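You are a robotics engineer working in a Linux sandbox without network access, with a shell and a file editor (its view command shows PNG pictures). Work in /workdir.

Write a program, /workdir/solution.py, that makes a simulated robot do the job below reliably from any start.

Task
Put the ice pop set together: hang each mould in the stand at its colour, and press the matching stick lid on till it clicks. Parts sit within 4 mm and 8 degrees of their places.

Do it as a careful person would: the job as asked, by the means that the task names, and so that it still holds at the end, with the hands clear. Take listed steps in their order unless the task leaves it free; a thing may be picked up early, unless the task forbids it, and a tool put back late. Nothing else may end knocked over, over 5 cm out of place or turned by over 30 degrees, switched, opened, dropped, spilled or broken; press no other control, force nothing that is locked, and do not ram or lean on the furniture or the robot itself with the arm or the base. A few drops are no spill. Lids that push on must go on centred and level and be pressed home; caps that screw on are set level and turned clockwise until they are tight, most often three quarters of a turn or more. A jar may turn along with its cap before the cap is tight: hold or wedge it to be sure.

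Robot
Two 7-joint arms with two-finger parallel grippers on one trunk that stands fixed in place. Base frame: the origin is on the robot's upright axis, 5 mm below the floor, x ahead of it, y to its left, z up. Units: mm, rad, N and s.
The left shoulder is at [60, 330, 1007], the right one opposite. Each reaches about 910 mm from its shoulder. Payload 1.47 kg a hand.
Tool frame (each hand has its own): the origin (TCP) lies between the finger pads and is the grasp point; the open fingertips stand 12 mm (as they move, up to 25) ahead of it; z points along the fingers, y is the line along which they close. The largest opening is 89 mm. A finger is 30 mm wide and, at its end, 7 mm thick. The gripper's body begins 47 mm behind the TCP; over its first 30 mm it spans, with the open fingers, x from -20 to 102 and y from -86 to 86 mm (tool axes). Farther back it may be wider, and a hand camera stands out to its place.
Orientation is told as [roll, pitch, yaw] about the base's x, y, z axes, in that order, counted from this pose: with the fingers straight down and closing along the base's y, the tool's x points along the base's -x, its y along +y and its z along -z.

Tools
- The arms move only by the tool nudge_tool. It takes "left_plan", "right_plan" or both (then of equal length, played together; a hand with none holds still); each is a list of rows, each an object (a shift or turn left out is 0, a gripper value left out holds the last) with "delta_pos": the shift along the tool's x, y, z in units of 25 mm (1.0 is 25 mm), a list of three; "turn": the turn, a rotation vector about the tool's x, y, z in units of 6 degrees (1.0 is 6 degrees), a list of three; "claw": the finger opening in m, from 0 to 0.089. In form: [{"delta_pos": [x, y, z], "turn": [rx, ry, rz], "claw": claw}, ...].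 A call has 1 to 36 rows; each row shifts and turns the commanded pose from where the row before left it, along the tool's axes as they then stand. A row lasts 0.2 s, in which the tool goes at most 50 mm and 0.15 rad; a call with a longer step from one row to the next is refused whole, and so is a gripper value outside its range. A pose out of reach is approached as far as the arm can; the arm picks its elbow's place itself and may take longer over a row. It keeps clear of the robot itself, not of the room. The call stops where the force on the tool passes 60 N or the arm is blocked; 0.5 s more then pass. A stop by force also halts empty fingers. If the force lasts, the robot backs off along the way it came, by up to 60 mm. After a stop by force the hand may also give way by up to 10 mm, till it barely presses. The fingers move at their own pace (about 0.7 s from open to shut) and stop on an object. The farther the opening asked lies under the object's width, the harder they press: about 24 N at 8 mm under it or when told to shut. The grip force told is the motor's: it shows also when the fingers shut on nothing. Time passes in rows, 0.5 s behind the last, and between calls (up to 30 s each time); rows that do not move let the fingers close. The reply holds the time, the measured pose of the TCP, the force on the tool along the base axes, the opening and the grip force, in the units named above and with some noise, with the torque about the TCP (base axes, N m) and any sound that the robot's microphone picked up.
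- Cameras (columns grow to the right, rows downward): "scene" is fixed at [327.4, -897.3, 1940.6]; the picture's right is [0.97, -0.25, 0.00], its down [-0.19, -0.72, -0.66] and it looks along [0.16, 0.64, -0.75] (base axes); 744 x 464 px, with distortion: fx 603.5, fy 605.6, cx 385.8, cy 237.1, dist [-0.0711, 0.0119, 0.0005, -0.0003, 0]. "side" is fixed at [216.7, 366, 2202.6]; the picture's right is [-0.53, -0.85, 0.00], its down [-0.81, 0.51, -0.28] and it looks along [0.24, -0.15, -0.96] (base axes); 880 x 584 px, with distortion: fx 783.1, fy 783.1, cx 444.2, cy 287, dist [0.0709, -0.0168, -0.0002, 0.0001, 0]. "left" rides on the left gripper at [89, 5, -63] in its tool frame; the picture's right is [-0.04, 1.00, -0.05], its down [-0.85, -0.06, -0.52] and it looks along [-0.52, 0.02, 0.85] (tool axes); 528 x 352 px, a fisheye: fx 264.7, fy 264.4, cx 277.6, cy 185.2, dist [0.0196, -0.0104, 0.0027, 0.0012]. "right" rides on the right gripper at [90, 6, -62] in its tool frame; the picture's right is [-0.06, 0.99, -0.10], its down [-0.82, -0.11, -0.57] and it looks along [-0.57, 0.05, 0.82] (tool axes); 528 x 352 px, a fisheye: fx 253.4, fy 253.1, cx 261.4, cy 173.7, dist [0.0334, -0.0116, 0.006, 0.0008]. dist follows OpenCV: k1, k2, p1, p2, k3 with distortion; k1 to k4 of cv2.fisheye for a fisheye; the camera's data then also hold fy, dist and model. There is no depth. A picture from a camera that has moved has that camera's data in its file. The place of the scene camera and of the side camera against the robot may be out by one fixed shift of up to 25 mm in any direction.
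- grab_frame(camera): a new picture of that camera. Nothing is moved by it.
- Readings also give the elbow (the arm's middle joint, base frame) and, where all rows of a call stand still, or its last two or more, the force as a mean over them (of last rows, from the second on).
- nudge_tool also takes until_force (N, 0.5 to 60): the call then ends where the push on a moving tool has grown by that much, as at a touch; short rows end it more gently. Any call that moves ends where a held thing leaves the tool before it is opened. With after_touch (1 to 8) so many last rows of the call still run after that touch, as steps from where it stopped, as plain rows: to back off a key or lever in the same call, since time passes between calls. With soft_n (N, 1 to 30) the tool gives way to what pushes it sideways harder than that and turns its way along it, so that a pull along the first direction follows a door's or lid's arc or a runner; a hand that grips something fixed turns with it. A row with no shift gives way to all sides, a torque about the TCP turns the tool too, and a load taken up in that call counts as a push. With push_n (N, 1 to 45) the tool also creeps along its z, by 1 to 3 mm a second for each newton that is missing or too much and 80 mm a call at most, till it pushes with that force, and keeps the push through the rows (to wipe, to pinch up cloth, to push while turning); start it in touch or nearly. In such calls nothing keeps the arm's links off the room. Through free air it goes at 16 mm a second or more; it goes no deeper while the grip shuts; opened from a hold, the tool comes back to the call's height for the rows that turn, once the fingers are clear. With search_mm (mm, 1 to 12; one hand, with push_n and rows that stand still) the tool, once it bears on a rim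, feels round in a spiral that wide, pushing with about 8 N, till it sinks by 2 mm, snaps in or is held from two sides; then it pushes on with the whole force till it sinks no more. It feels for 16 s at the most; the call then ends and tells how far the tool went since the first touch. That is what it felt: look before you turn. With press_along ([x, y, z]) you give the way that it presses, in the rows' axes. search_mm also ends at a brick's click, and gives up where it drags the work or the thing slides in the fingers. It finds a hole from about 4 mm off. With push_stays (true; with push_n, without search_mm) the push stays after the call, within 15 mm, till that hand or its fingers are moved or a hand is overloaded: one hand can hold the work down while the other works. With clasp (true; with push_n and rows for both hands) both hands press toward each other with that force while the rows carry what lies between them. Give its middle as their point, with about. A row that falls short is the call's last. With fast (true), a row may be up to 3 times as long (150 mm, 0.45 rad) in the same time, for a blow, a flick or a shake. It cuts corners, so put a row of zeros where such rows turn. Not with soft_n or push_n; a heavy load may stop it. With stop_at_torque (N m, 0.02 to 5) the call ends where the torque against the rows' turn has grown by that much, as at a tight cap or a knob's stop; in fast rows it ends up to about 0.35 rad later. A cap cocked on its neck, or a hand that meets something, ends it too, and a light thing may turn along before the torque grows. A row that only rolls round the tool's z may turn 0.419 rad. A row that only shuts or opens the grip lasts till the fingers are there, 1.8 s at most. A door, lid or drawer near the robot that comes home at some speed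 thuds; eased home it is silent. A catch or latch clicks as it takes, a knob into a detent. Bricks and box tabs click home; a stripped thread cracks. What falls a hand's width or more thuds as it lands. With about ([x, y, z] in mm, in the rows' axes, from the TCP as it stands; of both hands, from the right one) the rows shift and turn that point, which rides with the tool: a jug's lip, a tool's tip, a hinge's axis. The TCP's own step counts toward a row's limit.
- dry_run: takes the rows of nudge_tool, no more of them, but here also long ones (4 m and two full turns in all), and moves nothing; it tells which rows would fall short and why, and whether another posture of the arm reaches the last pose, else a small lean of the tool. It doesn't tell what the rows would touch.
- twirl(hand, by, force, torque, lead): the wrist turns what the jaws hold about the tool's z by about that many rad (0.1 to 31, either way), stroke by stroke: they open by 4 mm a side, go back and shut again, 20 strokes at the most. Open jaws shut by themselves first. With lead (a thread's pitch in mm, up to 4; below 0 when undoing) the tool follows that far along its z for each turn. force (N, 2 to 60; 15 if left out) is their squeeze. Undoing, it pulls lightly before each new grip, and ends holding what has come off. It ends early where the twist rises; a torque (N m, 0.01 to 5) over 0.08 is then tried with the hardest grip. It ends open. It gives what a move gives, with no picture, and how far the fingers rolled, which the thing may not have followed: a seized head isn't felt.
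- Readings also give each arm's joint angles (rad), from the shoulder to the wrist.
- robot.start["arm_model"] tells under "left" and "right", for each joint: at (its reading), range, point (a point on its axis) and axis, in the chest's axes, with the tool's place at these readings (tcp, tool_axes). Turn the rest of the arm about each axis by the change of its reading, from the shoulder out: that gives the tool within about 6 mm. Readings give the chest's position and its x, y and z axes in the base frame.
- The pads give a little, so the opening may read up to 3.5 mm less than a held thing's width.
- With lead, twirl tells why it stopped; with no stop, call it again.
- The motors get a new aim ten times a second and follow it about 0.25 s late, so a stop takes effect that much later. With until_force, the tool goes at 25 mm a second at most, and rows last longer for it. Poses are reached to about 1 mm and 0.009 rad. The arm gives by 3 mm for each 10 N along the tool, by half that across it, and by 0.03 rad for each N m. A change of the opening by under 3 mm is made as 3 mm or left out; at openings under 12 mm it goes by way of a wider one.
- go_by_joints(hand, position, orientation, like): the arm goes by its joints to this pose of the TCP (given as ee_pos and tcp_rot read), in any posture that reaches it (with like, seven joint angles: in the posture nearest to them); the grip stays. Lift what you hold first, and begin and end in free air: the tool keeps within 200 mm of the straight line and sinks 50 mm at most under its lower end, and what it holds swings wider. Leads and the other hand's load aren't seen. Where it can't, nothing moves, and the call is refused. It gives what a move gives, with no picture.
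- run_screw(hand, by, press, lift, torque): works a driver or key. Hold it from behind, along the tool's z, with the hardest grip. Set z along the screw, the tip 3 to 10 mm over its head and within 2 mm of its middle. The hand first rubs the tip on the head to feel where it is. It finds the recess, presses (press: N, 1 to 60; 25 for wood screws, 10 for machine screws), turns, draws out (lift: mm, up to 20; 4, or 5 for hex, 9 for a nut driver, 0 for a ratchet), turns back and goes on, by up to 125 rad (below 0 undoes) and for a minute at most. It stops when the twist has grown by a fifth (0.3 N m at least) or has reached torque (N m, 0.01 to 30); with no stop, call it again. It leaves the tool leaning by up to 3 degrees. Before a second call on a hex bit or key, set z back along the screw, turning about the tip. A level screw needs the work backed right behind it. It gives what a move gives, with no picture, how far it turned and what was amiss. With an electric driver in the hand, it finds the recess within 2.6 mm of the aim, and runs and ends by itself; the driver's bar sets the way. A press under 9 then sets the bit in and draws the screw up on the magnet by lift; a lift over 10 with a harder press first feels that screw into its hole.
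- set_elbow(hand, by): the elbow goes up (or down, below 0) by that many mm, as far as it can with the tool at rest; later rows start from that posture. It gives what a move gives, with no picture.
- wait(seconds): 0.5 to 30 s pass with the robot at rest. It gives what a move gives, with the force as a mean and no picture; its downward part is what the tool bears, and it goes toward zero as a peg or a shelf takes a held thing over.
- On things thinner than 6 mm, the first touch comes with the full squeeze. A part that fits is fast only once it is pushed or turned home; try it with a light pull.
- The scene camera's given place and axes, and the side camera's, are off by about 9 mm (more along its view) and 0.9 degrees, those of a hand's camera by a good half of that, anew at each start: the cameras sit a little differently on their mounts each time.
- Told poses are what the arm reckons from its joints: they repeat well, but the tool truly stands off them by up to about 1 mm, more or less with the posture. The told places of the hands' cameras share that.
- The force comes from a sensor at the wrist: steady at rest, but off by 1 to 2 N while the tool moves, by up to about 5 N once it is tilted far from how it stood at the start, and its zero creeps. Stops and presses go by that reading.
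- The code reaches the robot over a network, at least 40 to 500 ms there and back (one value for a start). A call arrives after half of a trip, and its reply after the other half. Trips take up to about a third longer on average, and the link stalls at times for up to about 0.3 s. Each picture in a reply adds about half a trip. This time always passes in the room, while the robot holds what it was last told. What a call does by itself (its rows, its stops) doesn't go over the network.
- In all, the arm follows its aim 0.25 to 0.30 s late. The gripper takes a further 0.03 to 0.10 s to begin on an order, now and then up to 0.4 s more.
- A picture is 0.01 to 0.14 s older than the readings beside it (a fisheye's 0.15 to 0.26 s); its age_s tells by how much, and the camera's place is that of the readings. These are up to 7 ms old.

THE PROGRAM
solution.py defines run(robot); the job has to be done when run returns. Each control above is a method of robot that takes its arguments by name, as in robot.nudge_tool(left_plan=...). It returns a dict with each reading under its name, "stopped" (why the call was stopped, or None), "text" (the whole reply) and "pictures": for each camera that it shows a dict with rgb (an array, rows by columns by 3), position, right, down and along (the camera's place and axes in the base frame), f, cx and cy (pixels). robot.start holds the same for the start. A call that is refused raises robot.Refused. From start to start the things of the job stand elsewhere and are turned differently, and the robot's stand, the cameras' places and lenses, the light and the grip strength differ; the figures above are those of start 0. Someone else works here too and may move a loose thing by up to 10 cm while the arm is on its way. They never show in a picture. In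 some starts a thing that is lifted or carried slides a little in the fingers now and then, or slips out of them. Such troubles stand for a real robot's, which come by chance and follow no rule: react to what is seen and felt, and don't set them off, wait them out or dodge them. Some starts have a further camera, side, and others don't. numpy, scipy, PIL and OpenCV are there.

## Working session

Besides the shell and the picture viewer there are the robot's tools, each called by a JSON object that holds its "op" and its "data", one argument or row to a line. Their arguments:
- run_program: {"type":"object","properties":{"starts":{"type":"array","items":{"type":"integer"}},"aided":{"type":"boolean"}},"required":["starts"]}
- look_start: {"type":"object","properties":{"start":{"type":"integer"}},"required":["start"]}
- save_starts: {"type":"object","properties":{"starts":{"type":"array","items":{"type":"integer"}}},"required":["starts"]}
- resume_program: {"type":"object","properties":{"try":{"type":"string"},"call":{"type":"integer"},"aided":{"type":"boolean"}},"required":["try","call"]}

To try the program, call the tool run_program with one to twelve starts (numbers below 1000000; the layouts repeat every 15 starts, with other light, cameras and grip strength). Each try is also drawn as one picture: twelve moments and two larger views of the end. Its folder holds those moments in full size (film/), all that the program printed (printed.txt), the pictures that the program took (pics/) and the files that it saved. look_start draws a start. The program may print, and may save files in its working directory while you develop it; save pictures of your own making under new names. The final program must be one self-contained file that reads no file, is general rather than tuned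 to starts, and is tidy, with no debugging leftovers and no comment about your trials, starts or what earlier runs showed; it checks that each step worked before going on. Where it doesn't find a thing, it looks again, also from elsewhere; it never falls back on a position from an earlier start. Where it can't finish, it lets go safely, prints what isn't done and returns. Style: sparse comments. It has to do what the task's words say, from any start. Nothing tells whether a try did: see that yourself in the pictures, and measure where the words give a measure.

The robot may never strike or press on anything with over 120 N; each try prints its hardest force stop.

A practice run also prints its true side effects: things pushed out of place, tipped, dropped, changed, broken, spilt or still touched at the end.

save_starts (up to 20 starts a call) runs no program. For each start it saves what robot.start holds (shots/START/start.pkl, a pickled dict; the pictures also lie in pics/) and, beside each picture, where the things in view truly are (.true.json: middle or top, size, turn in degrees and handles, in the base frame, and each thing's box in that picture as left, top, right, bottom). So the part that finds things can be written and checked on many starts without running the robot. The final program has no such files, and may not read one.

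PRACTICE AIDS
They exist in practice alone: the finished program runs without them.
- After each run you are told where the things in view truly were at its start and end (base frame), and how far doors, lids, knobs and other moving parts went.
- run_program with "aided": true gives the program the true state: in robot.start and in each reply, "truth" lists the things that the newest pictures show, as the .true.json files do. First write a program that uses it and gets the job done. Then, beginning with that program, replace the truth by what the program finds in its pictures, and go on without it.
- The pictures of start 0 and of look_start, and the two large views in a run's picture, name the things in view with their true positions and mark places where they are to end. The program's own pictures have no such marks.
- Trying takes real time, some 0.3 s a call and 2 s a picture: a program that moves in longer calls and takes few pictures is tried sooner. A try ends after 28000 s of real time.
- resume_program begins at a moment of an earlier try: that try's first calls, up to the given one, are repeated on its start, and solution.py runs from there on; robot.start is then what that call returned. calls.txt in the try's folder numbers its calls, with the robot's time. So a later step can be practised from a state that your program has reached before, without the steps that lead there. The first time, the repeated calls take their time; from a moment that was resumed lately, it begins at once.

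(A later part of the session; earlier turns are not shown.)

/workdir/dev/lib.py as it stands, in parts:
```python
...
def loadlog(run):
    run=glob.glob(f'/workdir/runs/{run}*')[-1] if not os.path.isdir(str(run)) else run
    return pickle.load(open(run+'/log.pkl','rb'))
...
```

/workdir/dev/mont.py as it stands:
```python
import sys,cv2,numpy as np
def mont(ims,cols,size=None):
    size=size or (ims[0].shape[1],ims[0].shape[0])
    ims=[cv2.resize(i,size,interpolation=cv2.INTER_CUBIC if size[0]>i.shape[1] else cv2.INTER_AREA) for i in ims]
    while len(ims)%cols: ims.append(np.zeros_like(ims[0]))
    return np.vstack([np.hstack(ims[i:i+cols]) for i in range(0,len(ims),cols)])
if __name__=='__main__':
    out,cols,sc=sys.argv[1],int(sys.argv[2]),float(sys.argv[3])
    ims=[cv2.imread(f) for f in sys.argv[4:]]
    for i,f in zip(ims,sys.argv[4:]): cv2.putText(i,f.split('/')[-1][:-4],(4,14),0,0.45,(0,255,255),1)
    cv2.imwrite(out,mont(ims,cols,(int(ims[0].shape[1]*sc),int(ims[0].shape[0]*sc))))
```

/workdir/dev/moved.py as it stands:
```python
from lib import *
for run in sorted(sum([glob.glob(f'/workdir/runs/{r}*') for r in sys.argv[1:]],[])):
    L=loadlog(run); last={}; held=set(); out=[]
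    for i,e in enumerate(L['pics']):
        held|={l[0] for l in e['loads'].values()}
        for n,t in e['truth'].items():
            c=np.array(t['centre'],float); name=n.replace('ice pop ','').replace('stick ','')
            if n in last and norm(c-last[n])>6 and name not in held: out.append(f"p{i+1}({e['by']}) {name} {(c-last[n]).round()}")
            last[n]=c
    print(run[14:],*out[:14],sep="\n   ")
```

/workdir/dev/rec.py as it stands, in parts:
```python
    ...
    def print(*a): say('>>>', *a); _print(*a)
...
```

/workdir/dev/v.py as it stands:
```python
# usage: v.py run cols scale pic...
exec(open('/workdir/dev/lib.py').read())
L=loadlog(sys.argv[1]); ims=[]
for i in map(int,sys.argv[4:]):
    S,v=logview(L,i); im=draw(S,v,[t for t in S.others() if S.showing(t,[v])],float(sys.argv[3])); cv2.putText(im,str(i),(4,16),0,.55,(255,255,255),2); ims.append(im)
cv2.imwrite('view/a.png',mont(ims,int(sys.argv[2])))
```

```bash
cd /workdir && sed -n 40,200p src/10_geom.py; cat src/40_vision.py src/50_room.py; awk 'length>120 {print FILENAME": "FNR": "length}' src/*.py | tr '\n' ' '
```

```text
def dot(a, b):
    return np.einsum("...i,...i->...", a, b)


def unit(v):
    v = np.asarray(v, float)
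    return v / np.maximum(norm(v), 1e-9)[..., None]


def rot(vector):
    return Rotation.from_rotvec(vector).as_matrix()


def rotvec(matrix):
    return Rotation.from_matrix(matrix).as_rotvec()


def frame(axes=np.eye(3), origin=(0, 0, 0)):
    axes, origin = np.asarray(axes, float), np.asarray(origin, float)
    pose = np.zeros(np.broadcast_shapes(axes.shape[:-2], origin.shape[:-1]) + (4, 4))
    pose[..., :3, :3], pose[..., :3, 3], pose[..., 3, 3] = axes, origin, 1
    return pose


def inverse(pose):
    return np.linalg.inv(pose)


def apply(pose, points):
    return points @ np.swapaxes(pose[..., :3, :3], -1, -2) + pose[..., None, :3, 3]


def shifted(pose, by):
    return frame(pose[..., :3, :3], pose[..., :3, 3] + by)


def backed(tool, by):
    return shifted(tool, -by * tool[..., :3, 2])


def gap(a, b):
    """Distance and angle between two poses."""
    return norm(a[:3, 3] - b[:3, 3]), norm(rotvec(a[:3, :3].T @ b[:3, :3]))


def alike(a, b, distance, angle):
    return np.all(np.less(gap(a, b), (distance, angle)))


def swing(a, b):
    """The shortest rotation that takes direction a to direction b."""
    axis = np.cross(a, b)
    return rot(unit(axis) * np.arctan2(norm(axis), dot(a, b))[..., None])


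def upright(pose):
    return frame(swing(pose[:3, 2], UP) @ pose[:3, :3], pose[:3, 3])


def either_way(pose):
    """The two poses in which a part looks the same."""
    return pose, pose * [-1, -1, 1, 1]


def leaning(azimuth, lean):
    """Tool axes with the camera side toward azimuth and the fingers leaning that way."""
    out = np.array([np.cos(azimuth), np.sin(azimuth), 0])
    z, x = out * np.sin(lean) - UP * np.cos(lean), out * np.cos(lean) + UP * np.sin(lean)
    return np.stack([x, np.cross(z, x), z], 1)


def straight(a, b):
    """Poses along the line from a to the place of b."""
    way = b[:3, 3] - a[:3, 3]
    return shifted(a, np.linspace(0 * way, way, 2 + int(norm(way) / 20)))


def apart(centres, radii, spheres):
    """The least gap between each set of spheres and some others."""
    gaps = (cdist(centres.reshape(-1, 3), spheres[:, :3]) - spheres[:, 3]).min(1)
    return (gaps.reshape(len(centres), -1) - radii).min(1)


def screened(points, spheres, eye):
    """Which points are hidden from the eye by spheres."""
    along = unit(points - eye) @ (spheres[:, :3] - eye).T
    hit = norm(spheres[:, :3] - eye) ** 2 - along ** 2 < spheres[:, 3] ** 2
    return (hit & (along > 0) & (along < norm(points - eye)[:, None] + spheres[:, 3])).any(1)


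def grid(*axes):
    return np.stack(np.meshgrid(*axes, indexing="ij"), -1).reshape(-1, len(axes)).astype(float)


def least(costs):
    return np.unravel_index(costs.argmin(), costs.shape)


def ramp(x, start, end):
    return np.clip((x - start) / (end - start), 0, 1)


# ---------------------------------------------------------------- pictures

# hue from, hue to (degrees), least saturation
HUES = {"orange": (3, 39, 0.53), "purple": (248, 298, 0.2), "green": (88, 142, 0.22),
        "pink": (-45, 1, 0.24), "wood": (8, 42, 0.2)}


class View:
    """One picture of a hand camera, split up by colour."""

    def __init__(self, picture, hand, tool, opening, offsets):
        self.hand, self.tool, self.offsets = hand, tool, offsets
        axes = Rotation.from_matrix(np.stack([picture[k] for k in ("right", "down", "along")], 1))
        self.told = frame(axes.as_matrix(), picture["position"])
        self.focal, self.centre = np.array([picture["f"], picture["fy"]]), np.array([picture["cx"], picture["cy"]])
        self.lens = np.r_[picture["dist"][3::-1], 1]
        raw = cv2.GaussianBlur(picture["rgb"].astype(np.float32), (0, 0), 0.6)
        self.open = self.unblocked(raw, opening)
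        sample = raw[::3, ::3][self.open[::3, ::3]] + 1
        for spread in (1, 0.1):
            shares = sample / sample.mean(1, keepdims=True)
            cast = np.median(shares, 0)
            sample = sample[abs(shares - cast).max(1) <= max(spread, abs(shares - cast).max(1).min())]
        self.rgb = (raw / np.median(sample / sample.mean(1, keepdims=True), 0)).astype(np.float32)
        hue = (cv2.cvtColor(self.rgb / 255, cv2.COLOR_RGB2HSV)[..., 0] + 60) % 360 - 60
        saturation = np.ptp(self.rgb, axis=2) / (self.rgb.max(2) + 12)
        self.masks = {name: (hue > a) & (hue < b) & (saturation > s) for name, (a, b, s) in HUES.items()}
        red, green, blue = cv2.split(self.rgb)
        shiny = ndimage.binary_opening((hue > 10) & (red > 1.42 * green + 5), np.ones((3, 3)))
        self.masks["orange"] |= (hue > 3) & (hue < 39) & ((red > 2.6 * blue + 4) | shiny)
        # pale orange looks like wood, but only fringes an orange part
        broad = ndimage.maximum_filter(ndimage.minimum_filter(self.masks["wood"] & ~self.masks["orange"], 7), 15)
        fringe = ndimage.maximum_filter(ndimage.minimum_filter(self.masks["orange"], 2), 11) & ~broad
        self.masks["orange"] |= self.masks["wood"] & (saturation > 0.26) & fringe
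        self.masks["wood"] = ndimage.binary_opening(self.masks["wood"] & ~self.masks["orange"], np.ones((3, 3)))
        self.masks["label"] = np.any([self.masks[c] for c in COLOURS], 0)
        self.masks["coloured"] = self.masks["label"] | self.masks["wood"]
        self.masks["white"] = (saturation < 0.15) & (self.rgb.mean(2) > 1.4 * np.percentile(sample.mean(1), 35))
        self.hue, self.saturation, self.fields = hue.astype(np.float16), saturation.astype(np.float16), {}

    @property
    def pose(self):
        return self.told @ self.offsets[self.hand]

    @property
    def eye(self):
        return self.pose[:3, 3]

    def unblocked(self, raw, opening):
        """Where neither the hand nor the edge of the lens is in the way."""
        rows, columns = np.indices(raw.shape[:2])
        corner = np.hypot(columns - raw.shape[1] / 2, rows - raw.shape[0] / 2) > 0.45 * raw.shape[1]
        blocked = (corner & (raw.max(2) < 6)).astype(np.uint8)
        y, tip = opening / 2, tip_ahead(opening)
        finger = [grid([-15, 15], [y, y + 7], [tip, tip - 44]), grid([-10, 10], [y + 7, y + 13], [tip - 8, tip - 50]),
                  np.r_[grid([-16, 16], [y + 3, y + 18], [tip - 39]), grid([-16, 16], [12, 30], [-76])],
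                  np.r_[grid([-8, 8], [y + 18], [tip - 40]), grid([-8, 8], [35, y + 46], [tip - 66, tip - 80])]]
        for box in finger + [box * [1, -1, 1] for box in finger] + [grid([-22, 22], range(-52, 53, 13), [-46, -70])]:
            pixels = self.project(apply(self.tool, box)).astype(np.int32)
            cv2.fillConvexPoly(blocked, cv2.convexHull(pixels), 1)
        blocked = cv2.dilate(blocked, np.ones((5, 5), np.uint8)) > 0
        if np.allclose(self.offsets[self.hand], np.eye(4)):
            blocked = ndimage.maximum_filter(blocked, 25)
        blocked[[0, -1]] = blocked[:, [0, -1]] = True
        return ~blocked

    def block(self, spheres):
        height, width = self.open.shape
        rays = self.rays(grid(np.arange(0.5, height, 2), np.arange(0.5, width, 2))[:, ::-1]).astype(np.float32)
        centres = self.local(spheres[:, :3])
        hit = rays @ unit(centres).T.astype(np.float32) > np.sqrt(1 - np.minimum(spheres[:, 3] / norm(centres), 0.9) ** 2)
        self.open &= ~hit.any(1).reshape(height // 2, -1).repeat(2, 0).repeat(2, 1)

    def local(self, points):
        pose = self.pose
        return (points - pose[:3, 3]) @ pose[:3, :3]

    def project(self, points):
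        local = self.local(points)
        off = np.hypot(local[..., 0], local[..., 1]) + 1e-9
        angle = np.minimum(np.arctan2(off, local[..., 2]), 1.7)
        return local[..., :2] * (angle * np.polyval(self.lens, angle * angle) / off)[..., None] * self.focal + self.centre

    def rays(self, pixels):
        flat = (pixels - self.centre) / self.focal
        angle = bent = norm(flat) + 1e-9
        for _ in range(5):
            angle = bent / np.polyval(self.lens, angle * angle)
        return np.concatenate([flat * (np.sin(angle) / bent)[..., None], np.cos(angle)[..., None]], -1)

    def index(self, pixels):
        """Pixels as an index into the picture; those outside it land on its blocked border."""
        whole = np.rint(pixels).astype(int)
        return np.clip(whole[..., 1], 0, self.open.shape[0] - 1), np.clip(whole[..., 0], 0, self.open.shape[1] - 1)

    def shows(self, points):
        return self.open[self.index(self.project(points))]

    def nearness(self, colour):
        """Distance in pixels to the nearest pixel of a colour."""
        if colour not in self.fields:
            elsewhere = (~self.masks[colour]).astype(np.uint8)
            self.fields[colour] = np.minimum(cv2.distanceTransform(elsewhere, cv2.DIST_L2, 3), 999).astype(np.float16)
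        return self.fields[colour]

    def edges(self, points, tangents, colour, span):
        """Looks across an outline for where a colour ends.

        Gives the planes through the edges found (camera axes), their distance from the
        outline in pixels (inf: none found) and whether each point is in sight."""
        pixels = self.project(points)
        along = unit(self.project(points + 0.05 * tangents) - pixels)
        out = along[:, ::-1] * [-1, 1]
        steps = np.arange(-span - 3, span + 3.1, 0.5)
        lines = (pixels[:, None] + out[:, None] * steps[:, None]).astype(np.float32)
        profile = cv2.remap(self.rgb, lines[..., 0], lines[..., 1], cv2.INTER_LINEAR)
        index, rows = self.index(lines), np.arange(len(points))[:, None]
        if colour == "white":
            level = 5 * np.log(profile.mean(2) + 10)
        else:
            first, last, _ = HUES[colour]
            tinted = ramp(self.hue[index], first - 12, first) * ramp(self.hue[index], last + 12, last)
            level = 0.4 * self.masks[colour][index] + 2.5 * np.minimum(self.saturation[index], 0.3) * tinted
        drop = ndimage.correlate1d(level, np.r_[1, 2, 2, 2, 0, -2, -2, -2, -1] / 7, axis=1)
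        at = (drop * (1 - 0.5 * abs(steps) / span))[:, 6:-6].argmax(1)[:, None] + 6
        found = drop[rows, at][:, 0] > 0.22
        for _ in range(2):
            window = profile[rows, at + np.arange(-4, 5)]
            inner, outer = window[:, :2].mean(1), window[:, -2:].mean(1)
            akin = dot(*(unit(side - side.mean(1, keepdims=True)) for side in (inner, outer))) > 0.93
            back = unit(np.where(akin[:, None], 1, outer + 10))
            axis = np.ones_like(inner) if colour == "white" else inner - back * dot(inner, back)[:, None]
            signal = dot(window - outer[:, None], axis[:, None])
            peak = signal[:, :4].argmax(1)[:, None]
            full = np.maximum(signal[:, :2].mean(1, keepdims=True), 0.9 * signal[rows, peak])
            share = np.where(np.arange(9) <= peak, 1, np.clip(signal / np.maximum(full, 1e-3), 0, 1))
            offset = steps[at[:, 0]] + (share.sum(1) - 4.5) / 2
            at = np.clip(np.rint((offset - steps[0]) * 2).astype(int), 4, len(steps) - 5)[:, None]
        free = self.open[index]
        found &= free[rows, at + [-3, 3]].all(1)
        edge = pixels + out * offset[:, None]
        planes = unit(np.cross(self.rays(edge), self.rays(edge + along)))
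        middle = len(steps) // 2
        return planes, np.where(found, abs(offset), np.inf), free[:, middle - 3] & free[:, middle + 3]


# ---------------------------------------------------------------- what else stands on the table

class Clutter:
    """Space above the table that no picture shows to be empty."""

    CELL = 10

    def __init__(self, sight, views):
        self.corner = np.array([330, -850, sight.table + 15])
        xs, ys, zs = (c + self.CELL * np.arange(n) for c, n in zip(self.corner, (85, 171, 36)))
        floor, cells = grid(xs, ys, [sight.table]), grid(xs, ys, zs)
        bare, looked = np.zeros((2, len(floor)))
        empty, filled = np.zeros((2, len(cells)))
        for view in views:
            known = ndimage.maximum_filter(sight.covered(sight.others(), view), 9)
            plain = self.plain(view, sight, known)
            index = view.index(view.project(floor))
            bare += ((plain | known) & view.open)[index]
            looked += view.open[index]
            index, near = view.index(view.project(cells)), norm(cells - view.eye) < 800
            empty += (plain & view.open & ~known)[index] * near
            filled += (~plain & view.open & ~known)[index] * near
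        top = ndimage.binary_opening(((bare > 0.75 * looked) & (bare > 2)).reshape(len(xs), -1), iterations=3)
        solid = ((filled > 2) & (empty < 0.34 * filled - 0.4)).reshape(*top.shape, -1)
        # a thing whose top looks like the table still hides the patch that it stands on
        hidden = (bare < 0.45 * looked).reshape(top.shape) & ndimage.binary_closing(top, np.ones((1, 25)))
        solid[:, :, :12] |= hidden[..., None]
        solid = ndimage.binary_opening(solid & self.spare_table(sight, top)[..., None], np.ones((2, 2, 2)))
        solid &= ndimage.maximum_filter(solid[:, :, :8].any(2), 5)[..., None]
        pieces = ndimage.label(ndimage.maximum_filter(solid, (1, 1, 3)))[0]
        solid = np.isin(pieces, pieces[:, :, :8]) & (pieces > 0)
        solid = np.cumsum(solid[:, :, ::-1], 2)[:, :, ::-1] > 0
        solid[0, 0, 0] = True
        self.field = self.CELL * (ndimage.distance_transform_edt(~solid) - ndimage.distance_transform_edt(solid))

    def spare_table(self, sight, top):
        """The table's outline, from the cells in which its top was seen, less the places of the set."""
        table = np.zeros(top.shape, np.uint8)
        cv2.fillConvexPoly(table, cv2.convexHull(np.argwhere(top)[:, ::-1].astype(np.int32)), 1)
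        table = ndimage.maximum_filter(table, (1, 25))
        for thing in sight.others():
            for x, y, _ in np.rint((sight.place(thing, thing.shape.skin) - self.corner) / self.CELL):
                cv2.circle(table, (int(y), int(x)), 4 if thing is sight.stand else 2, 0, -1)
        rows, columns = np.indices(top.shape)
        slope, front = siegelslopes(top.argmax(0)[40:-40], columns[0, 40:-40])
        return (table > 0) & (rows > front + slope * columns)

    @staticmethod
    def plain(view, sight, known):
        """Pixels that look like the bare table."""
        light = np.log(view.rgb.mean(2) + 10)
        calm = ndimage.maximum_filter(light, 5) - ndimage.minimum_filter(light, 5) < 0.3
        grey = (view.saturation < 0.17) & calm & view.open & ~known
        beside = grey & ndimage.maximum_filter(known, 41)
        usual = np.median(light[beside]) if beside.sum() > 500 else np.percentile(light[view.open], 35)
        for reach in (0.25, 0.25, 0.2, 0.2):
            weight = (grey & (abs(light - usual) < reach)).astype(np.float32)
            usual = (cv2.blur(light * weight, (101, 101)) + 0.01 * usual) / (cv2.blur(weight, (101, 101)) + 0.01)
        shades = np.log(cv2.blur(view.rgb, (5, 5)) + 10)
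        tint = (shades[..., 0] + shades[..., 2]) / 2 - shades[..., 1]
        tinged = abs(tint - np.median(tint[beside] if beside.sum() > 500 else tint)) > 0.035
        odd = (view.saturation > 0.2) | (light > usual + 0.25) | (light < usual - 0.6)
        odd |= ndimage.binary_opening(tinged & calm, np.ones((7, 7)))
        odd = ndimage.binary_opening(odd, np.ones((2, 2))) | ndimage.binary_opening(~calm & ~known, np.ones((6, 6)))
        odd = cv2.morphologyEx(odd.astype(np.uint8), cv2.MORPH_CLOSE, np.ones((13, 13), np.uint8))
        return ndimage.maximum_filter(odd, 3) == 0

    def distance(self, points):
        at = (points - self.corner) / self.CELL
        inside = np.clip(at, 0, np.array(self.field.shape) - 1)
        return ndimage.map_coordinates(self.field, np.moveaxis(inside, -1, 0), order=1) + self.CELL * norm(at - inside)


src/40_vision.py: 71: 122 src/40_vision.py: 82: 122 src/45_sight.py: 126: 122 src/45_sight.py: 172: 125 src/45_sight.py: 271: 122 src/45_sight.py: 283: 130 src/45_sight.py: 299: 126 src/45_sight.py: 327: 121 src/60_plan.py: 186: 123 src/60_plan.py: 251: 129 src/60_plan.py: 279: 121 src/80_job.py: 84: 126 src/80_job.py: 91: 123 src/80_job.py: 128: 139 src/80_job.py: 181: 123 src/80_job.py: 460: 121 
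```

{"op": "run_program", "data": {
  "starts": [400,401,402,403,404,405,406,407],
  "aided": true
}}

```text
start 400: the program ran to its end; ended at 629 s after 369 calls; force stops 0; side effects: none; picture: runs/023_start400/film.png
truly, at the start (base frame, mm): mould stand middle [751.0, -187.0, 769.0], turned 71.0 degrees; orange ice pop mould middle [609.0, 154.0, 774.0], turned -112.0 degrees; purple ice pop mould middle [659.0, 67.0, 774.0], turned 172.0 degrees; green ice pop mould middle [788.0, 67.0, 774.0], turned -178.0 degrees; pink ice pop mould middle [723.0, 229.0, 774.0], turned 43.0 degrees; orange stick lid middle [581.0, -142.0, 796.0], turned -68.0 degrees; purple stick lid middle [584.0, -196.0, 796.0], turned 92.0 degrees; green stick lid middle [588.0, -391.0, 746.0], turned 111.0 degrees; pink stick lid middle [587.0, -250.0, 796.0], turned 101.0 degrees; wooden lid rest middle [585.0, -223.0, 764.0], turned -87.0 degrees
truly, at the end (base frame, mm): mould stand middle [752.0, -187.0, 769.0], turned 71.0 degrees; orange ice pop mould middle [725.0, -264.0, 782.0], turned -110.0 degrees; purple ice pop mould middle [743.0, -213.0, 782.0], turned 71.0 degrees; green ice pop mould middle [762.0, -162.0, 782.0], turned -109.0 degrees; pink ice pop mould middle [779.0, -111.0, 782.0], turned 70.0 degrees; orange stick lid middle [725.0, -264.0, 817.0], turned -110.0 degrees; purple stick lid middle [743.0, -213.0, 817.0], turned 71.0 degrees; green stick lid middle [762.0, -162.0, 817.0], turned -109.0 degrees; pink stick lid middle [779.0, -111.0, 817.0], turned 70.0 degrees; milk caramel jar middle [515.0, -570.0, 792.0], turned 158.0 degrees
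All moulds hang in the stand with their lids on.

start 401: the program ran to its end; ended at 743 s after 402 calls; force stops 0; side effects: none; picture: runs/023_start401/film.png
truly, at the start (base frame, mm): mould stand middle [779.0, 52.0, 784.0], turned 6.0 degrees; orange ice pop mould middle [687.0, 382.0, 789.0], turned -162.0 degrees; purple ice pop mould middle [753.0, 258.0, 789.0], turned -147.0 degrees; green ice pop mould middle [589.0, 304.0, 789.0], turned 131.0 degrees; pink ice pop mould middle [600.0, 102.0, 789.0], turned -14.0 degrees; orange stick lid middle [614.0, -105.0, 813.0], turned 115.0 degrees; purple stick lid middle [632.0, -220.0, 813.0], turned 99.0 degrees; green stick lid middle [689.0, -267.0, 761.0], turned -177.0 degrees; pink stick lid middle [623.0, -163.0, 813.0], turned 126.0 degrees; wooden lid rest middle [628.0, -191.0, 779.0], turned -81.0 degrees
truly, at the end (base frame, mm): mould stand middle [785.0, 53.0, 784.0], turned 7.0 degrees; orange ice pop mould middle [698.0, 41.0, 797.0], turned 7.0 degrees; purple ice pop mould middle [757.0, 49.0, 797.0], turned -173.0 degrees; green ice pop mould middle [814.0, 57.0, 797.0], turned -174.0 degrees; pink ice pop mould middle [871.0, 64.0, 797.0], turned 6.0 degrees; orange stick lid middle [698.0, 41.0, 836.0], turned 7.0 degrees; purple stick lid middle [757.0, 49.0, 836.0], turned 7.0 degrees; green stick lid middle [814.0, 57.0, 836.0], turned -174.0 degrees; pink stick lid middle [871.0, 64.0, 836.0], turned -174.0 degrees
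All moulds hang in the stand with their lids on.

start 402: the program ran to its end; ended at 690 s after 403 calls; force stops 0; side effects: none; picture: runs/023_start402/film.png
truly, at the start (base frame, mm): mould stand middle [763.0, 223.0, 774.0], turned -170.0 degrees; orange ice pop mould middle [613.0, 536.0, 779.0], turned -147.0 degrees; purple ice pop mould middle [558.0, 447.0, 779.0], turned -85.0 degrees; green ice pop mould middle [712.0, 439.0, 779.0], turned -135.0 degrees; pink ice pop mould middle [550.0, 173.0, 779.0], turned 176.0 degrees; orange stick lid middle [714.0, -144.0, 804.0], turned 98.0 degrees; purple stick lid middle [748.0, 42.0, 749.0], turned -32.0 degrees; green stick lid middle [716.0, -203.0, 804.0], turned 93.0 degrees; pink stick lid middle [711.0, -85.0, 804.0], turned 101.0 degrees; wooden lid rest middle [712.0, -114.0, 768.0], turned -87.0 degrees
truly, at the end (base frame, mm): mould stand middle [688.0, 248.0, 774.0], turned -160.0 degrees; orange ice pop mould middle [772.0, 279.0, 788.0], turned -160.0 degrees; purple ice pop mould middle [717.0, 259.0, 788.0], turned -160.0 degrees; green ice pop mould middle [661.0, 237.0, 788.0], turned -161.0 degrees; pink ice pop mould middle [605.0, 217.0, 788.0], turned -161.0 degrees; orange stick lid middle [772.0, 279.0, 827.0], turned 20.0 degrees; purple stick lid middle [717.0, 259.0, 827.0], turned -160.0 degrees; green stick lid middle [661.0, 237.0, 827.0], turned 21.0 degrees; pink stick lid middle [605.0, 217.0, 827.0], turned 20.0 degrees; returnable bottle middle [457.0, 666.0, 873.0], turned -22.0 degrees
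Setback: the orange mould slipped out of the left hand.
All moulds hang in the stand with their lids on.

start 403: the program ran to its end; ended at 701 s after 413 calls; force stops 0; side effects: none; picture: runs/023_start403/film.png
truly, at the start (base frame, mm): mould stand middle [691.0, -149.0, 773.0], turned -110.0 degrees; orange ice pop mould middle [595.0, 151.0, 778.0], turned -129.0 degrees; purple ice pop mould middle [838.0, -1.0, 778.0], turned 10.0 degrees; green ice pop mould middle [756.0, 266.0, 778.0], turned -139.0 degrees; pink ice pop mould middle [730.0, 364.0, 778.0], turned -6.0 degrees; orange stick lid middle [552.0, -154.0, 801.0], turned 99.0 degrees; purple stick lid middle [558.0, -100.0, 801.0], turned 101.0 degrees; green stick lid middle [508.0, -354.0, 750.0], turned 153.0 degrees; pink stick lid middle [546.0, -209.0, 801.0], turned -96.0 degrees; wooden lid rest middle [549.0, -182.0, 768.0], turned -96.0 degrees; pepper seedling middle [767.0, 116.0, 798.0], turned -48.0 degrees
truly, at the end (base frame, mm): mould stand middle [692.0, -149.0, 773.0], turned -110.0 degrees; orange ice pop mould middle [721.0, -72.0, 786.0], turned -111.0 degrees; purple ice pop mould middle [702.0, -123.0, 786.0], turned 69.0 degrees; green ice pop mould middle [683.0, -175.0, 786.0], turned -110.0 degrees; pink ice pop mould middle [664.0, -226.0, 786.0], turned -110.0 degrees; orange stick lid middle [721.0, -72.0, 822.0], turned 70.0 degrees; purple stick lid middle [702.0, -123.0, 822.0], turned 69.0 degrees; green stick lid middle [683.0, -175.0, 822.0], turned -111.0 degrees; pink stick lid middle [664.0, -226.0, 822.0], turned -110.0 degrees
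All moulds hang in the stand with their lids on.

start 404: the program ran to its end; ended at 657 s after 410 calls; force stops 0; side effects: none; picture: runs/023_start404/film.png
truly, at the start (base frame, mm): mould stand middle [768.0, 155.0, 776.0], turned 101.0 degrees; orange ice pop mould middle [690.0, 339.0, 781.0], turned -57.0 degrees; purple ice pop mould middle [549.0, 342.0, 781.0], turned 14.0 degrees; green ice pop mould middle [577.0, 241.0, 781.0], turned -12.0 degrees; pink ice pop mould middle [767.0, 419.0, 781.0], turned -75.0 degrees; orange stick lid middle [581.0, -148.0, 755.0], turned -137.0 degrees; purple stick lid middle [631.0, 54.0, 755.0], turned -17.0 degrees; green stick lid middle [601.0, -241.0, 755.0], turned -137.0 degrees; pink stick lid middle [687.0, -90.0, 802.0], turned 93.0 degrees
truly, at the end (base frame, mm): mould stand middle [771.0, 154.0, 776.0], turned 101.0 degrees; orange ice pop mould middle [786.0, 78.0, 788.0], turned -80.0 degrees; purple ice pop mould middle [776.0, 129.0, 788.0], turned 102.0 degrees; green ice pop mould middle [766.0, 179.0, 788.0], turned -79.0 degrees; pink ice pop mould middle [755.0, 230.0, 788.0], turned -79.0 degrees; orange stick lid middle [786.0, 78.0, 822.0], turned 102.0 degrees; purple stick lid middle [776.0, 129.0, 822.0], turned 100.0 degrees; green stick lid middle [766.0, 179.0, 822.0], turned 101.0 degrees; pink stick lid middle [755.0, 230.0, 822.0], turned 101.0 degrees
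All moulds hang in the stand with their lids on.

start 405: the program ran to its end; ended at 832 s after 421 calls; force stops 0; side effects: none; picture: runs/023_start405/film.png
truly, at the start (base frame, mm): mould stand middle [734.0, 114.0, 783.0], turned -169.0 degrees; orange ice pop mould middle [569.0, 277.0, 788.0], turned -87.0 degrees; purple ice pop mould middle [686.0, 297.0, 788.0], turned -38.0 degrees; green ice pop mould middle [768.0, 397.0, 788.0], turned -97.0 degrees; pink ice pop mould middle [556.0, 460.0, 788.0], turned -166.0 degrees; orange stick lid middle [616.0, -204.0, 812.0], turned 88.0 degrees; purple stick lid middle [616.0, -147.0, 812.0], turned 90.0 degrees; green stick lid middle [603.0, -359.0, 760.0], turned -126.0 degrees; pink stick lid middle [616.0, -91.0, 812.0], turned 90.0 degrees; mate tea box middle [484.0, 621.0, 810.0], turned 84.0 degrees
truly, at the end (base frame, mm): mould stand middle [739.0, 114.0, 783.0], turned -170.0 degrees; orange ice pop mould middle [823.0, 129.0, 797.0], turned 10.0 degrees; purple ice pop mould middle [767.0, 120.0, 797.0], turned -171.0 degrees; green ice pop mould middle [712.0, 109.0, 797.0], turned -170.0 degrees; pink ice pop mould middle [656.0, 100.0, 797.0], turned -170.0 degrees; orange stick lid middle [823.0, 129.0, 834.0], turned -169.0 degrees; purple stick lid middle [767.0, 120.0, 834.0], turned -171.0 degrees; green stick lid middle [712.0, 109.0, 834.0], turned 11.0 degrees; pink stick lid middle [656.0, 100.0, 834.0], turned 10.0 degrees; mate tea box middle [484.0, 621.0, 810.0], turned 84.0 degrees
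Setback: the green mould slipped out of the left hand.
All moulds hang in the stand with their lids on.

start 406: the program ran to its end; ended at 830 s after 464 calls; force stops 0; side effects: none; picture: runs/023_start406/film.png
truly, at the start (base frame, mm): mould stand middle [820.0, 161.0, 787.0], turned -33.0 degrees; orange ice pop mould middle [567.0, 241.0, 793.0], turned -9.0 degrees; purple ice pop mould middle [484.0, 408.0, 793.0], turned 166.0 degrees; green ice pop mould middle [639.0, 495.0, 793.0], turned 126.0 degrees; pink ice pop mould middle [699.0, 308.0, 793.0], turned -64.0 degrees; orange stick lid middle [597.0, -43.0, 817.0], turned 102.0 degrees; purple stick lid middle [626.0, 40.0, 772.0], turned 100.0 degrees; green stick lid middle [673.0, -190.0, 765.0], turned 102.0 degrees; pink stick lid middle [609.0, -100.0, 817.0], turned -49.0 degrees; dish soap bottle middle [719.0, -362.0, 844.0], turned -46.0 degrees
truly, at the end (base frame, mm): mould stand middle [822.0, 161.0, 787.0], turned -33.0 degrees; orange ice pop mould middle [749.0, 208.0, 801.0], turned -32.0 degrees; purple ice pop mould middle [798.0, 177.0, 801.0], turned -33.0 degrees; green ice pop mould middle [846.0, 145.0, 801.0], turned 147.0 degrees; pink ice pop mould middle [894.0, 114.0, 801.0], turned -33.0 degrees; orange stick lid middle [749.0, 208.0, 839.0], turned 148.0 degrees; purple stick lid middle [798.0, 177.0, 839.0], turned 147.0 degrees; green stick lid middle [846.0, 145.0, 839.0], turned 147.0 degrees; pink stick lid middle [894.0, 114.0, 839.0], turned -33.0 degrees
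Setback: the purple mould slipped out of the left hand.
All moulds hang in the stand with their lids on.

start 407: the program ran to its end; ended at 675 s after 418 calls; force stops 0; side effects: none; picture: runs/023_start407/film.png
truly, at the start (base frame, mm): mould stand middle [687.0, 62.0, 781.0], turned 172.0 degrees; orange ice pop mould middle [789.0, 322.0, 786.0], turned 79.0 degrees; purple ice pop mould middle [866.0, 184.0, 786.0], turned -118.0 degrees; green ice pop mould middle [637.0, 198.0, 786.0], turned 78.0 degrees; pink ice pop mould middle [712.0, 265.0, 786.0], turned -71.0 degrees; orange stick lid middle [545.0, -323.0, 810.0], turned 95.0 degrees; purple stick lid middle [607.0, -63.0, 758.0], turned -134.0 degrees; green stick lid middle [558.0, -211.0, 810.0], turned 109.0 degrees; pink stick lid middle [551.0, -267.0, 810.0], turned -97.0 degrees; wooden lid rest middle [555.0, -239.0, 776.0], turned -97.0 degrees; mate tea box middle [771.0, -199.0, 808.0], turned 160.0 degrees
truly, at the end (base frame, mm): mould stand middle [690.0, 63.0, 781.0], turned 172.0 degrees; orange ice pop mould middle [774.0, 52.0, 795.0], turned -9.0 degrees; purple ice pop mould middle [717.0, 59.0, 795.0], turned 172.0 degrees; green ice pop mould middle [662.0, 67.0, 795.0], turned -8.0 degrees; pink ice pop mould middle [606.0, 73.0, 795.0], turned 172.0 degrees; orange stick lid middle [774.0, 52.0, 832.0], turned 173.0 degrees; purple stick lid middle [717.0, 59.0, 832.0], turned -7.0 degrees; green stick lid middle [662.0, 67.0, 832.0], turned 172.0 degrees; pink stick lid middle [606.0, 73.0, 832.0], turned -8.0 degrees; cornmeal box middle [706.0, 517.0, 823.0], turned -19.0 degrees
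All moulds hang in the stand with their lids on.
```

```bash
cd /workdir/dev && export OMP_NUM_THREADS=1 && python3 moved.py 023; grep -n 'stand\|>>>\|heard thud\|press' ../runs/023_start402/log.txt | cut -c1-200 | head -20
```

```text
023_start400
023_start401
023_start402
   p29(picture) mould stand [-75.  25.   0.]
023_start403
023_start404
023_start405
023_start406
023_start407
4:[76 p22 t140]      stand [764.2 222.1 774.5] tilt 0 m0.94 err[ 1.2 -0.9  0.5  0.3  0.1]
20:[96 p28 t173] confirm stand True 0.98 [ 0.4 -0.8  0.  -0.1  0.  -0. ] err[ 0.7 -0.2  0.6  0.3  0. ]
21:[98 p28 t180] >>> Setback: the orange mould slipped out of the left hand.
25:[111 p30 t203] FIND stand [688.2 247.7 774.4] tilt 0 m0.84 err[ 0.2 -0.3  0.4  0.6  0. ]
32:[125 p34 t227] confirm stand True 0.89 [-0.9 -0.5  0.  -0.   0.  -0.3] err[0.8 0.4 0.5 0.3 0. ]
34:[128 p36 t228] confirm stand True 0.88 [ 0.1 -0.1 -0.  -0.   0.  -0. ] err[0.7 0.5 0.5 0.3 0. ]
44:[157 p44 t277] confirm stand True 0.82 [ 0.2  0.  -0.1 -0.  -0.  -0. ] err[0.6 0.4 0.3 0.3 0. ]
53:[188 p52 t331] confirm stand True 0.86 [0.1 0.4 0.1 0.  0.  0.1] err[ 0.6 -0.   0.4  0.3  0. ]
56:[206 p57 t366] FIND stand [679.6 293.4 774.6] tilt 0 m0.25 err[ -7.4  45.4   0.6 -10.9   0.1]
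66:[236 p65 t425] confirm stand True 0.92 [ 0.9 -0.4  0.   0.   0.  -0.2] err[0.7 0.1 0.5 0.1 0. ]
68:[240 p67 t430] confirm stand True 0.87 [0.3 0.2 0.  0.  0.  0. ] err[ 0.5 -0.2  0.5  0.2  0. ]
70:[251 p67 t446] press True 1.2:-1/1 1.1:6/2 1.0:12/2 0.8:19/3 -0.1:24/3*
78:[275 p73 t490] confirm stand True 0.98 [-0.6 -0.1  0.1 -0.  -0.   0. ] err[1.1 0.1 0.6 0.2 0. ]
80:[278 p75 t491] confirm stand True 0.97 [ 0.1 -0.  -0.   0.   0.   0. ] err[1.  0.  0.6 0.2 0. ]
82:[282 p77 t498] confirm stand True 0.95 [-0.2  0.1  0.1 -0.  -0.  -0.1] err[1.2 0.  0.7 0.1 0. ]
84:[293 p77 t513] press True 2.7:1/3 2.5:8/5 2.2:16/6 1.9:23/6 0.7:28/4*
91:[317 p83 t554] confirm stand True 0.95 [ 0.1  0.3 -0.1  0.   0.   0. ] err[ 0.2 -0.3  0.6  0.1  0. ]
93:[321 p85 t559] confirm stand True 0.93 [ 0.1  0.  -0.   0.   0.   0. ] err[ 0.1 -0.4  0.6  0.2  0. ]
95:[324 p87 t561] confirm stand True 0.94 [ 0.1 -0.  -0.  -0.   0.   0. ] err[ 0.  -0.4  0.6  0.2  0. ]
97:[336 p87 t581] press True 2.4:2/0 2.3:7/1 2.0:12/3 1.2:16/1 1.0:21/4 -10.2:3/1*
```

```bash
cd /workdir/dev && export OMP_NUM_THREADS=1 && sed -n 14,36p ../runs/023_start402/log.txt | cut -c1-200; cat > x_a.py <<'E'
from lib import *
L=loadlog('023_start402')
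for n,m in L['moves']:
    if 88<n<112: t,q,f,o=m['left']; print(n,t[:3,3],t[:3,2],f,o,m['right'][0][:3,3])
for i in (27,28,29,30): print(i+1,{k:v['centre'] for k,v in L['pics'][i]['truth'].items() if 'stand' in k or 'orange ice' in k})
E
python3 x_a.py; sed -n 96,106p ../runs/023_start402/calls.txt; python3 v.py 023_start402 2 1 27 28 29 30
```

```text
[82 p24 t150] locate orange mould [613.6 535.9 780.3] tilt 0 m0.92 err[ 0.6 -0.1  1.3 -0.4  0. ]
[82 p24 t150] ROUTE orange mould 1.4 [('left', 'E30', 'goal')]
[85 p25 t155] confirm orange mould True 0.97 [-1.  -0.3 -0.1  0.   0.  -0.5] err[-0.  -0.9  1.2 -0.9  0. ]
[88 p25 t161] closed 53.9 [-2.1 -0.7  0.7]
[90 p26 t163] inspect 1 True  [(0.8, 158)] [-0.9 -0.1 -0.2  0.   0.   0. ] err[ 0.5  0.3  0.4 -0.8  0. ]
[96 p28 t173] inspect 2 True  [(0.75, 158), (0.79, 280)] [-0.3 -0.2 -0.2 -0.   0.1  0.2] err[-0.1  0.1  1.7 -0.7  0.3]
[96 p28 t173] confirm stand True 0.98 [ 0.4 -0.8  0.  -0.1  0.  -0. ] err[ 0.7 -0.2  0.6  0.3  0. ]
[98 p28 t180] >>> Setback: the orange mould slipped out of the left hand.
[105 p29 t195] wound left [ 2.4 -0.5 -2.1  1.9 -1.   1.4 -0.4]
[105 p29 t195] wound left [ 2.4 -0.5 -2.1  1.9 -1.   1.4 -0.4]
[108 p29 t200] swing left
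[111 p30 t203] FIND stand [688.2 247.7 774.4] tilt 0 m0.84 err[ 0.2 -0.3  0.4  0.6  0. ]
[111 p30 t203] locate purple mould [558.4 448.3 780. ] tilt 0 m0.90 err[ 0.4  1.3  1.  -1.   0. ]
[111 p30 t203] ROUTE purple mould 0.5 [('left', 'F10', 'goal')]
[114 p31 t208] confirm purple mould True 0.81 [ 0.2  0.8  0.1 -0.  -0.   0.9] err[-0.4  1.4  1.  -0.1  0. ]
[117 p31 t213] closed 27.9 [-0.9 -0.4 -0.1]
[119 p32 t216] inspect 1 True  [(0.73, 150)] [ 0.1  0.3 -0.2 -0.   0.   0.1] err[-0.4  0.3  0.9 -0.1 -1. ]
[125 p34 t227] inspect 2 True SLID [(0.48, 153), (0.83, 217)] [-1.5  3.1 -4.   2.3  0.7  0.4] err[ 1.7  1.1 -0.8  0.2 -0.5]
[125 p34 t227] confirm stand True 0.89 [-0.9 -0.5  0.  -0.   0.  -0.3] err[0.8 0.4 0.5 0.3 0. ]
[128 p36 t228] inspect 2 True  [(0.48, 153), (0.83, 215)] [ 0.   0.2 -0.3 -0.  -0.  -0.1] err[ 1.5  1.1 -0.1  0.3 -0.6]
[128 p36 t228] confirm stand True 0.88 [ 0.1 -0.1 -0.  -0.   0.  -0. ] err[0.7 0.5 0.5 0.3 0. ]
[131 p36 t237] hang True [-0.1  0.6 -0.5  0.1 -0.4 -0. ] [-0.4 -0.4  0.2]
[135 p38 t240] seated purple mould True 0.91 [ 0.2  0.  -0.5 -0.  -0.2 -1. ]
89 [611.5 534.2 876.9] [ 0.42  0.27 -0.87] [-2.  -0.5  0.3] 53.9 [ 420.2 -569.8 1142.1]
92 [849.7 237.3 944.4] [ 0.49  0.09 -0.86] [-1.8 -0.3  0. ] 53.9 [ 420.2 -569.9 1142.1]
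94 [849.3 237.4 944.4] [ 0.49  0.09 -0.86] [-1.9 -0.5  0.1] 53.9 [775.1  53.7 945.3]
97 [849.3 238.7 945.7] [ 0.49  0.08 -0.87] [-1.9 -0.9 -0.1] 53.9 [774.9  53.7 944.9]
100 [848.7 238.5 854. ] [ 0.49  0.1  -0.87] [-1.7 -0.6  0.1] 0.0 [ 419.2 -570.  1139.4]
102 [517.3 434.7 914.9] [ 0.2   0.04 -0.98] [-0.9 -0.3  0.2] 59.6 [ 419.7 -569.8 1139.5]
105 [553.3 373.3 898.3] [-0.03  0.59 -0.8 ] [-2.1 -0.4  0.7] 59.6 [ 419.7 -569.8 1139.5]
107 [ 553.   373.1 1170.3] [-0.04  0.59 -0.8 ] [-1.8 -0.6  0.4] 59.6 [ 419.8 -569.7 1139.5]
108 [ 553.   373.9 1170. ] [-0.04  0.59 -0.8 ] [-2.1 -0.3  0.3] 59.6 [ 419.7 -569.7 1139.6]
110 [552.8 373.1 898.6] [-0.03  0.59 -0.8 ] [-2.  -0.5  0.4] 59.6 [ 419.7 -569.7 1139.6]
28 {'mould stand': [763.0, 223.0, 774.0], 'orange ice pop mould': [852.0, 238.0, 885.0]}
29 {'mould stand': [688.0, 248.0, 774.0], 'orange ice pop mould': [773.0, 279.0, 788.0]}
30 {'mould stand': [688.0, 248.0, 774.0], 'orange ice pop mould': [773.0, 279.0, 788.0]}
31 {'mould stand': [688.0, 248.0, 774.0], 'orange ice pop mould': [773.0, 279.0, 788.0]}
96 173.3 s nudge_tool
97 173.4 s grab_frame
98 173.7 s grab_frame
99 175.0 s nudge_tool
100 180.1 s nudge_tool
101 180.3 s dry_run
102 185.6 s nudge_tool
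103 186.1 s dry_run
104 190.7 s nudge_tool
105 190.8 s grab_frame
106 191.2 s dry_run
```

View /workdir/view/a.png

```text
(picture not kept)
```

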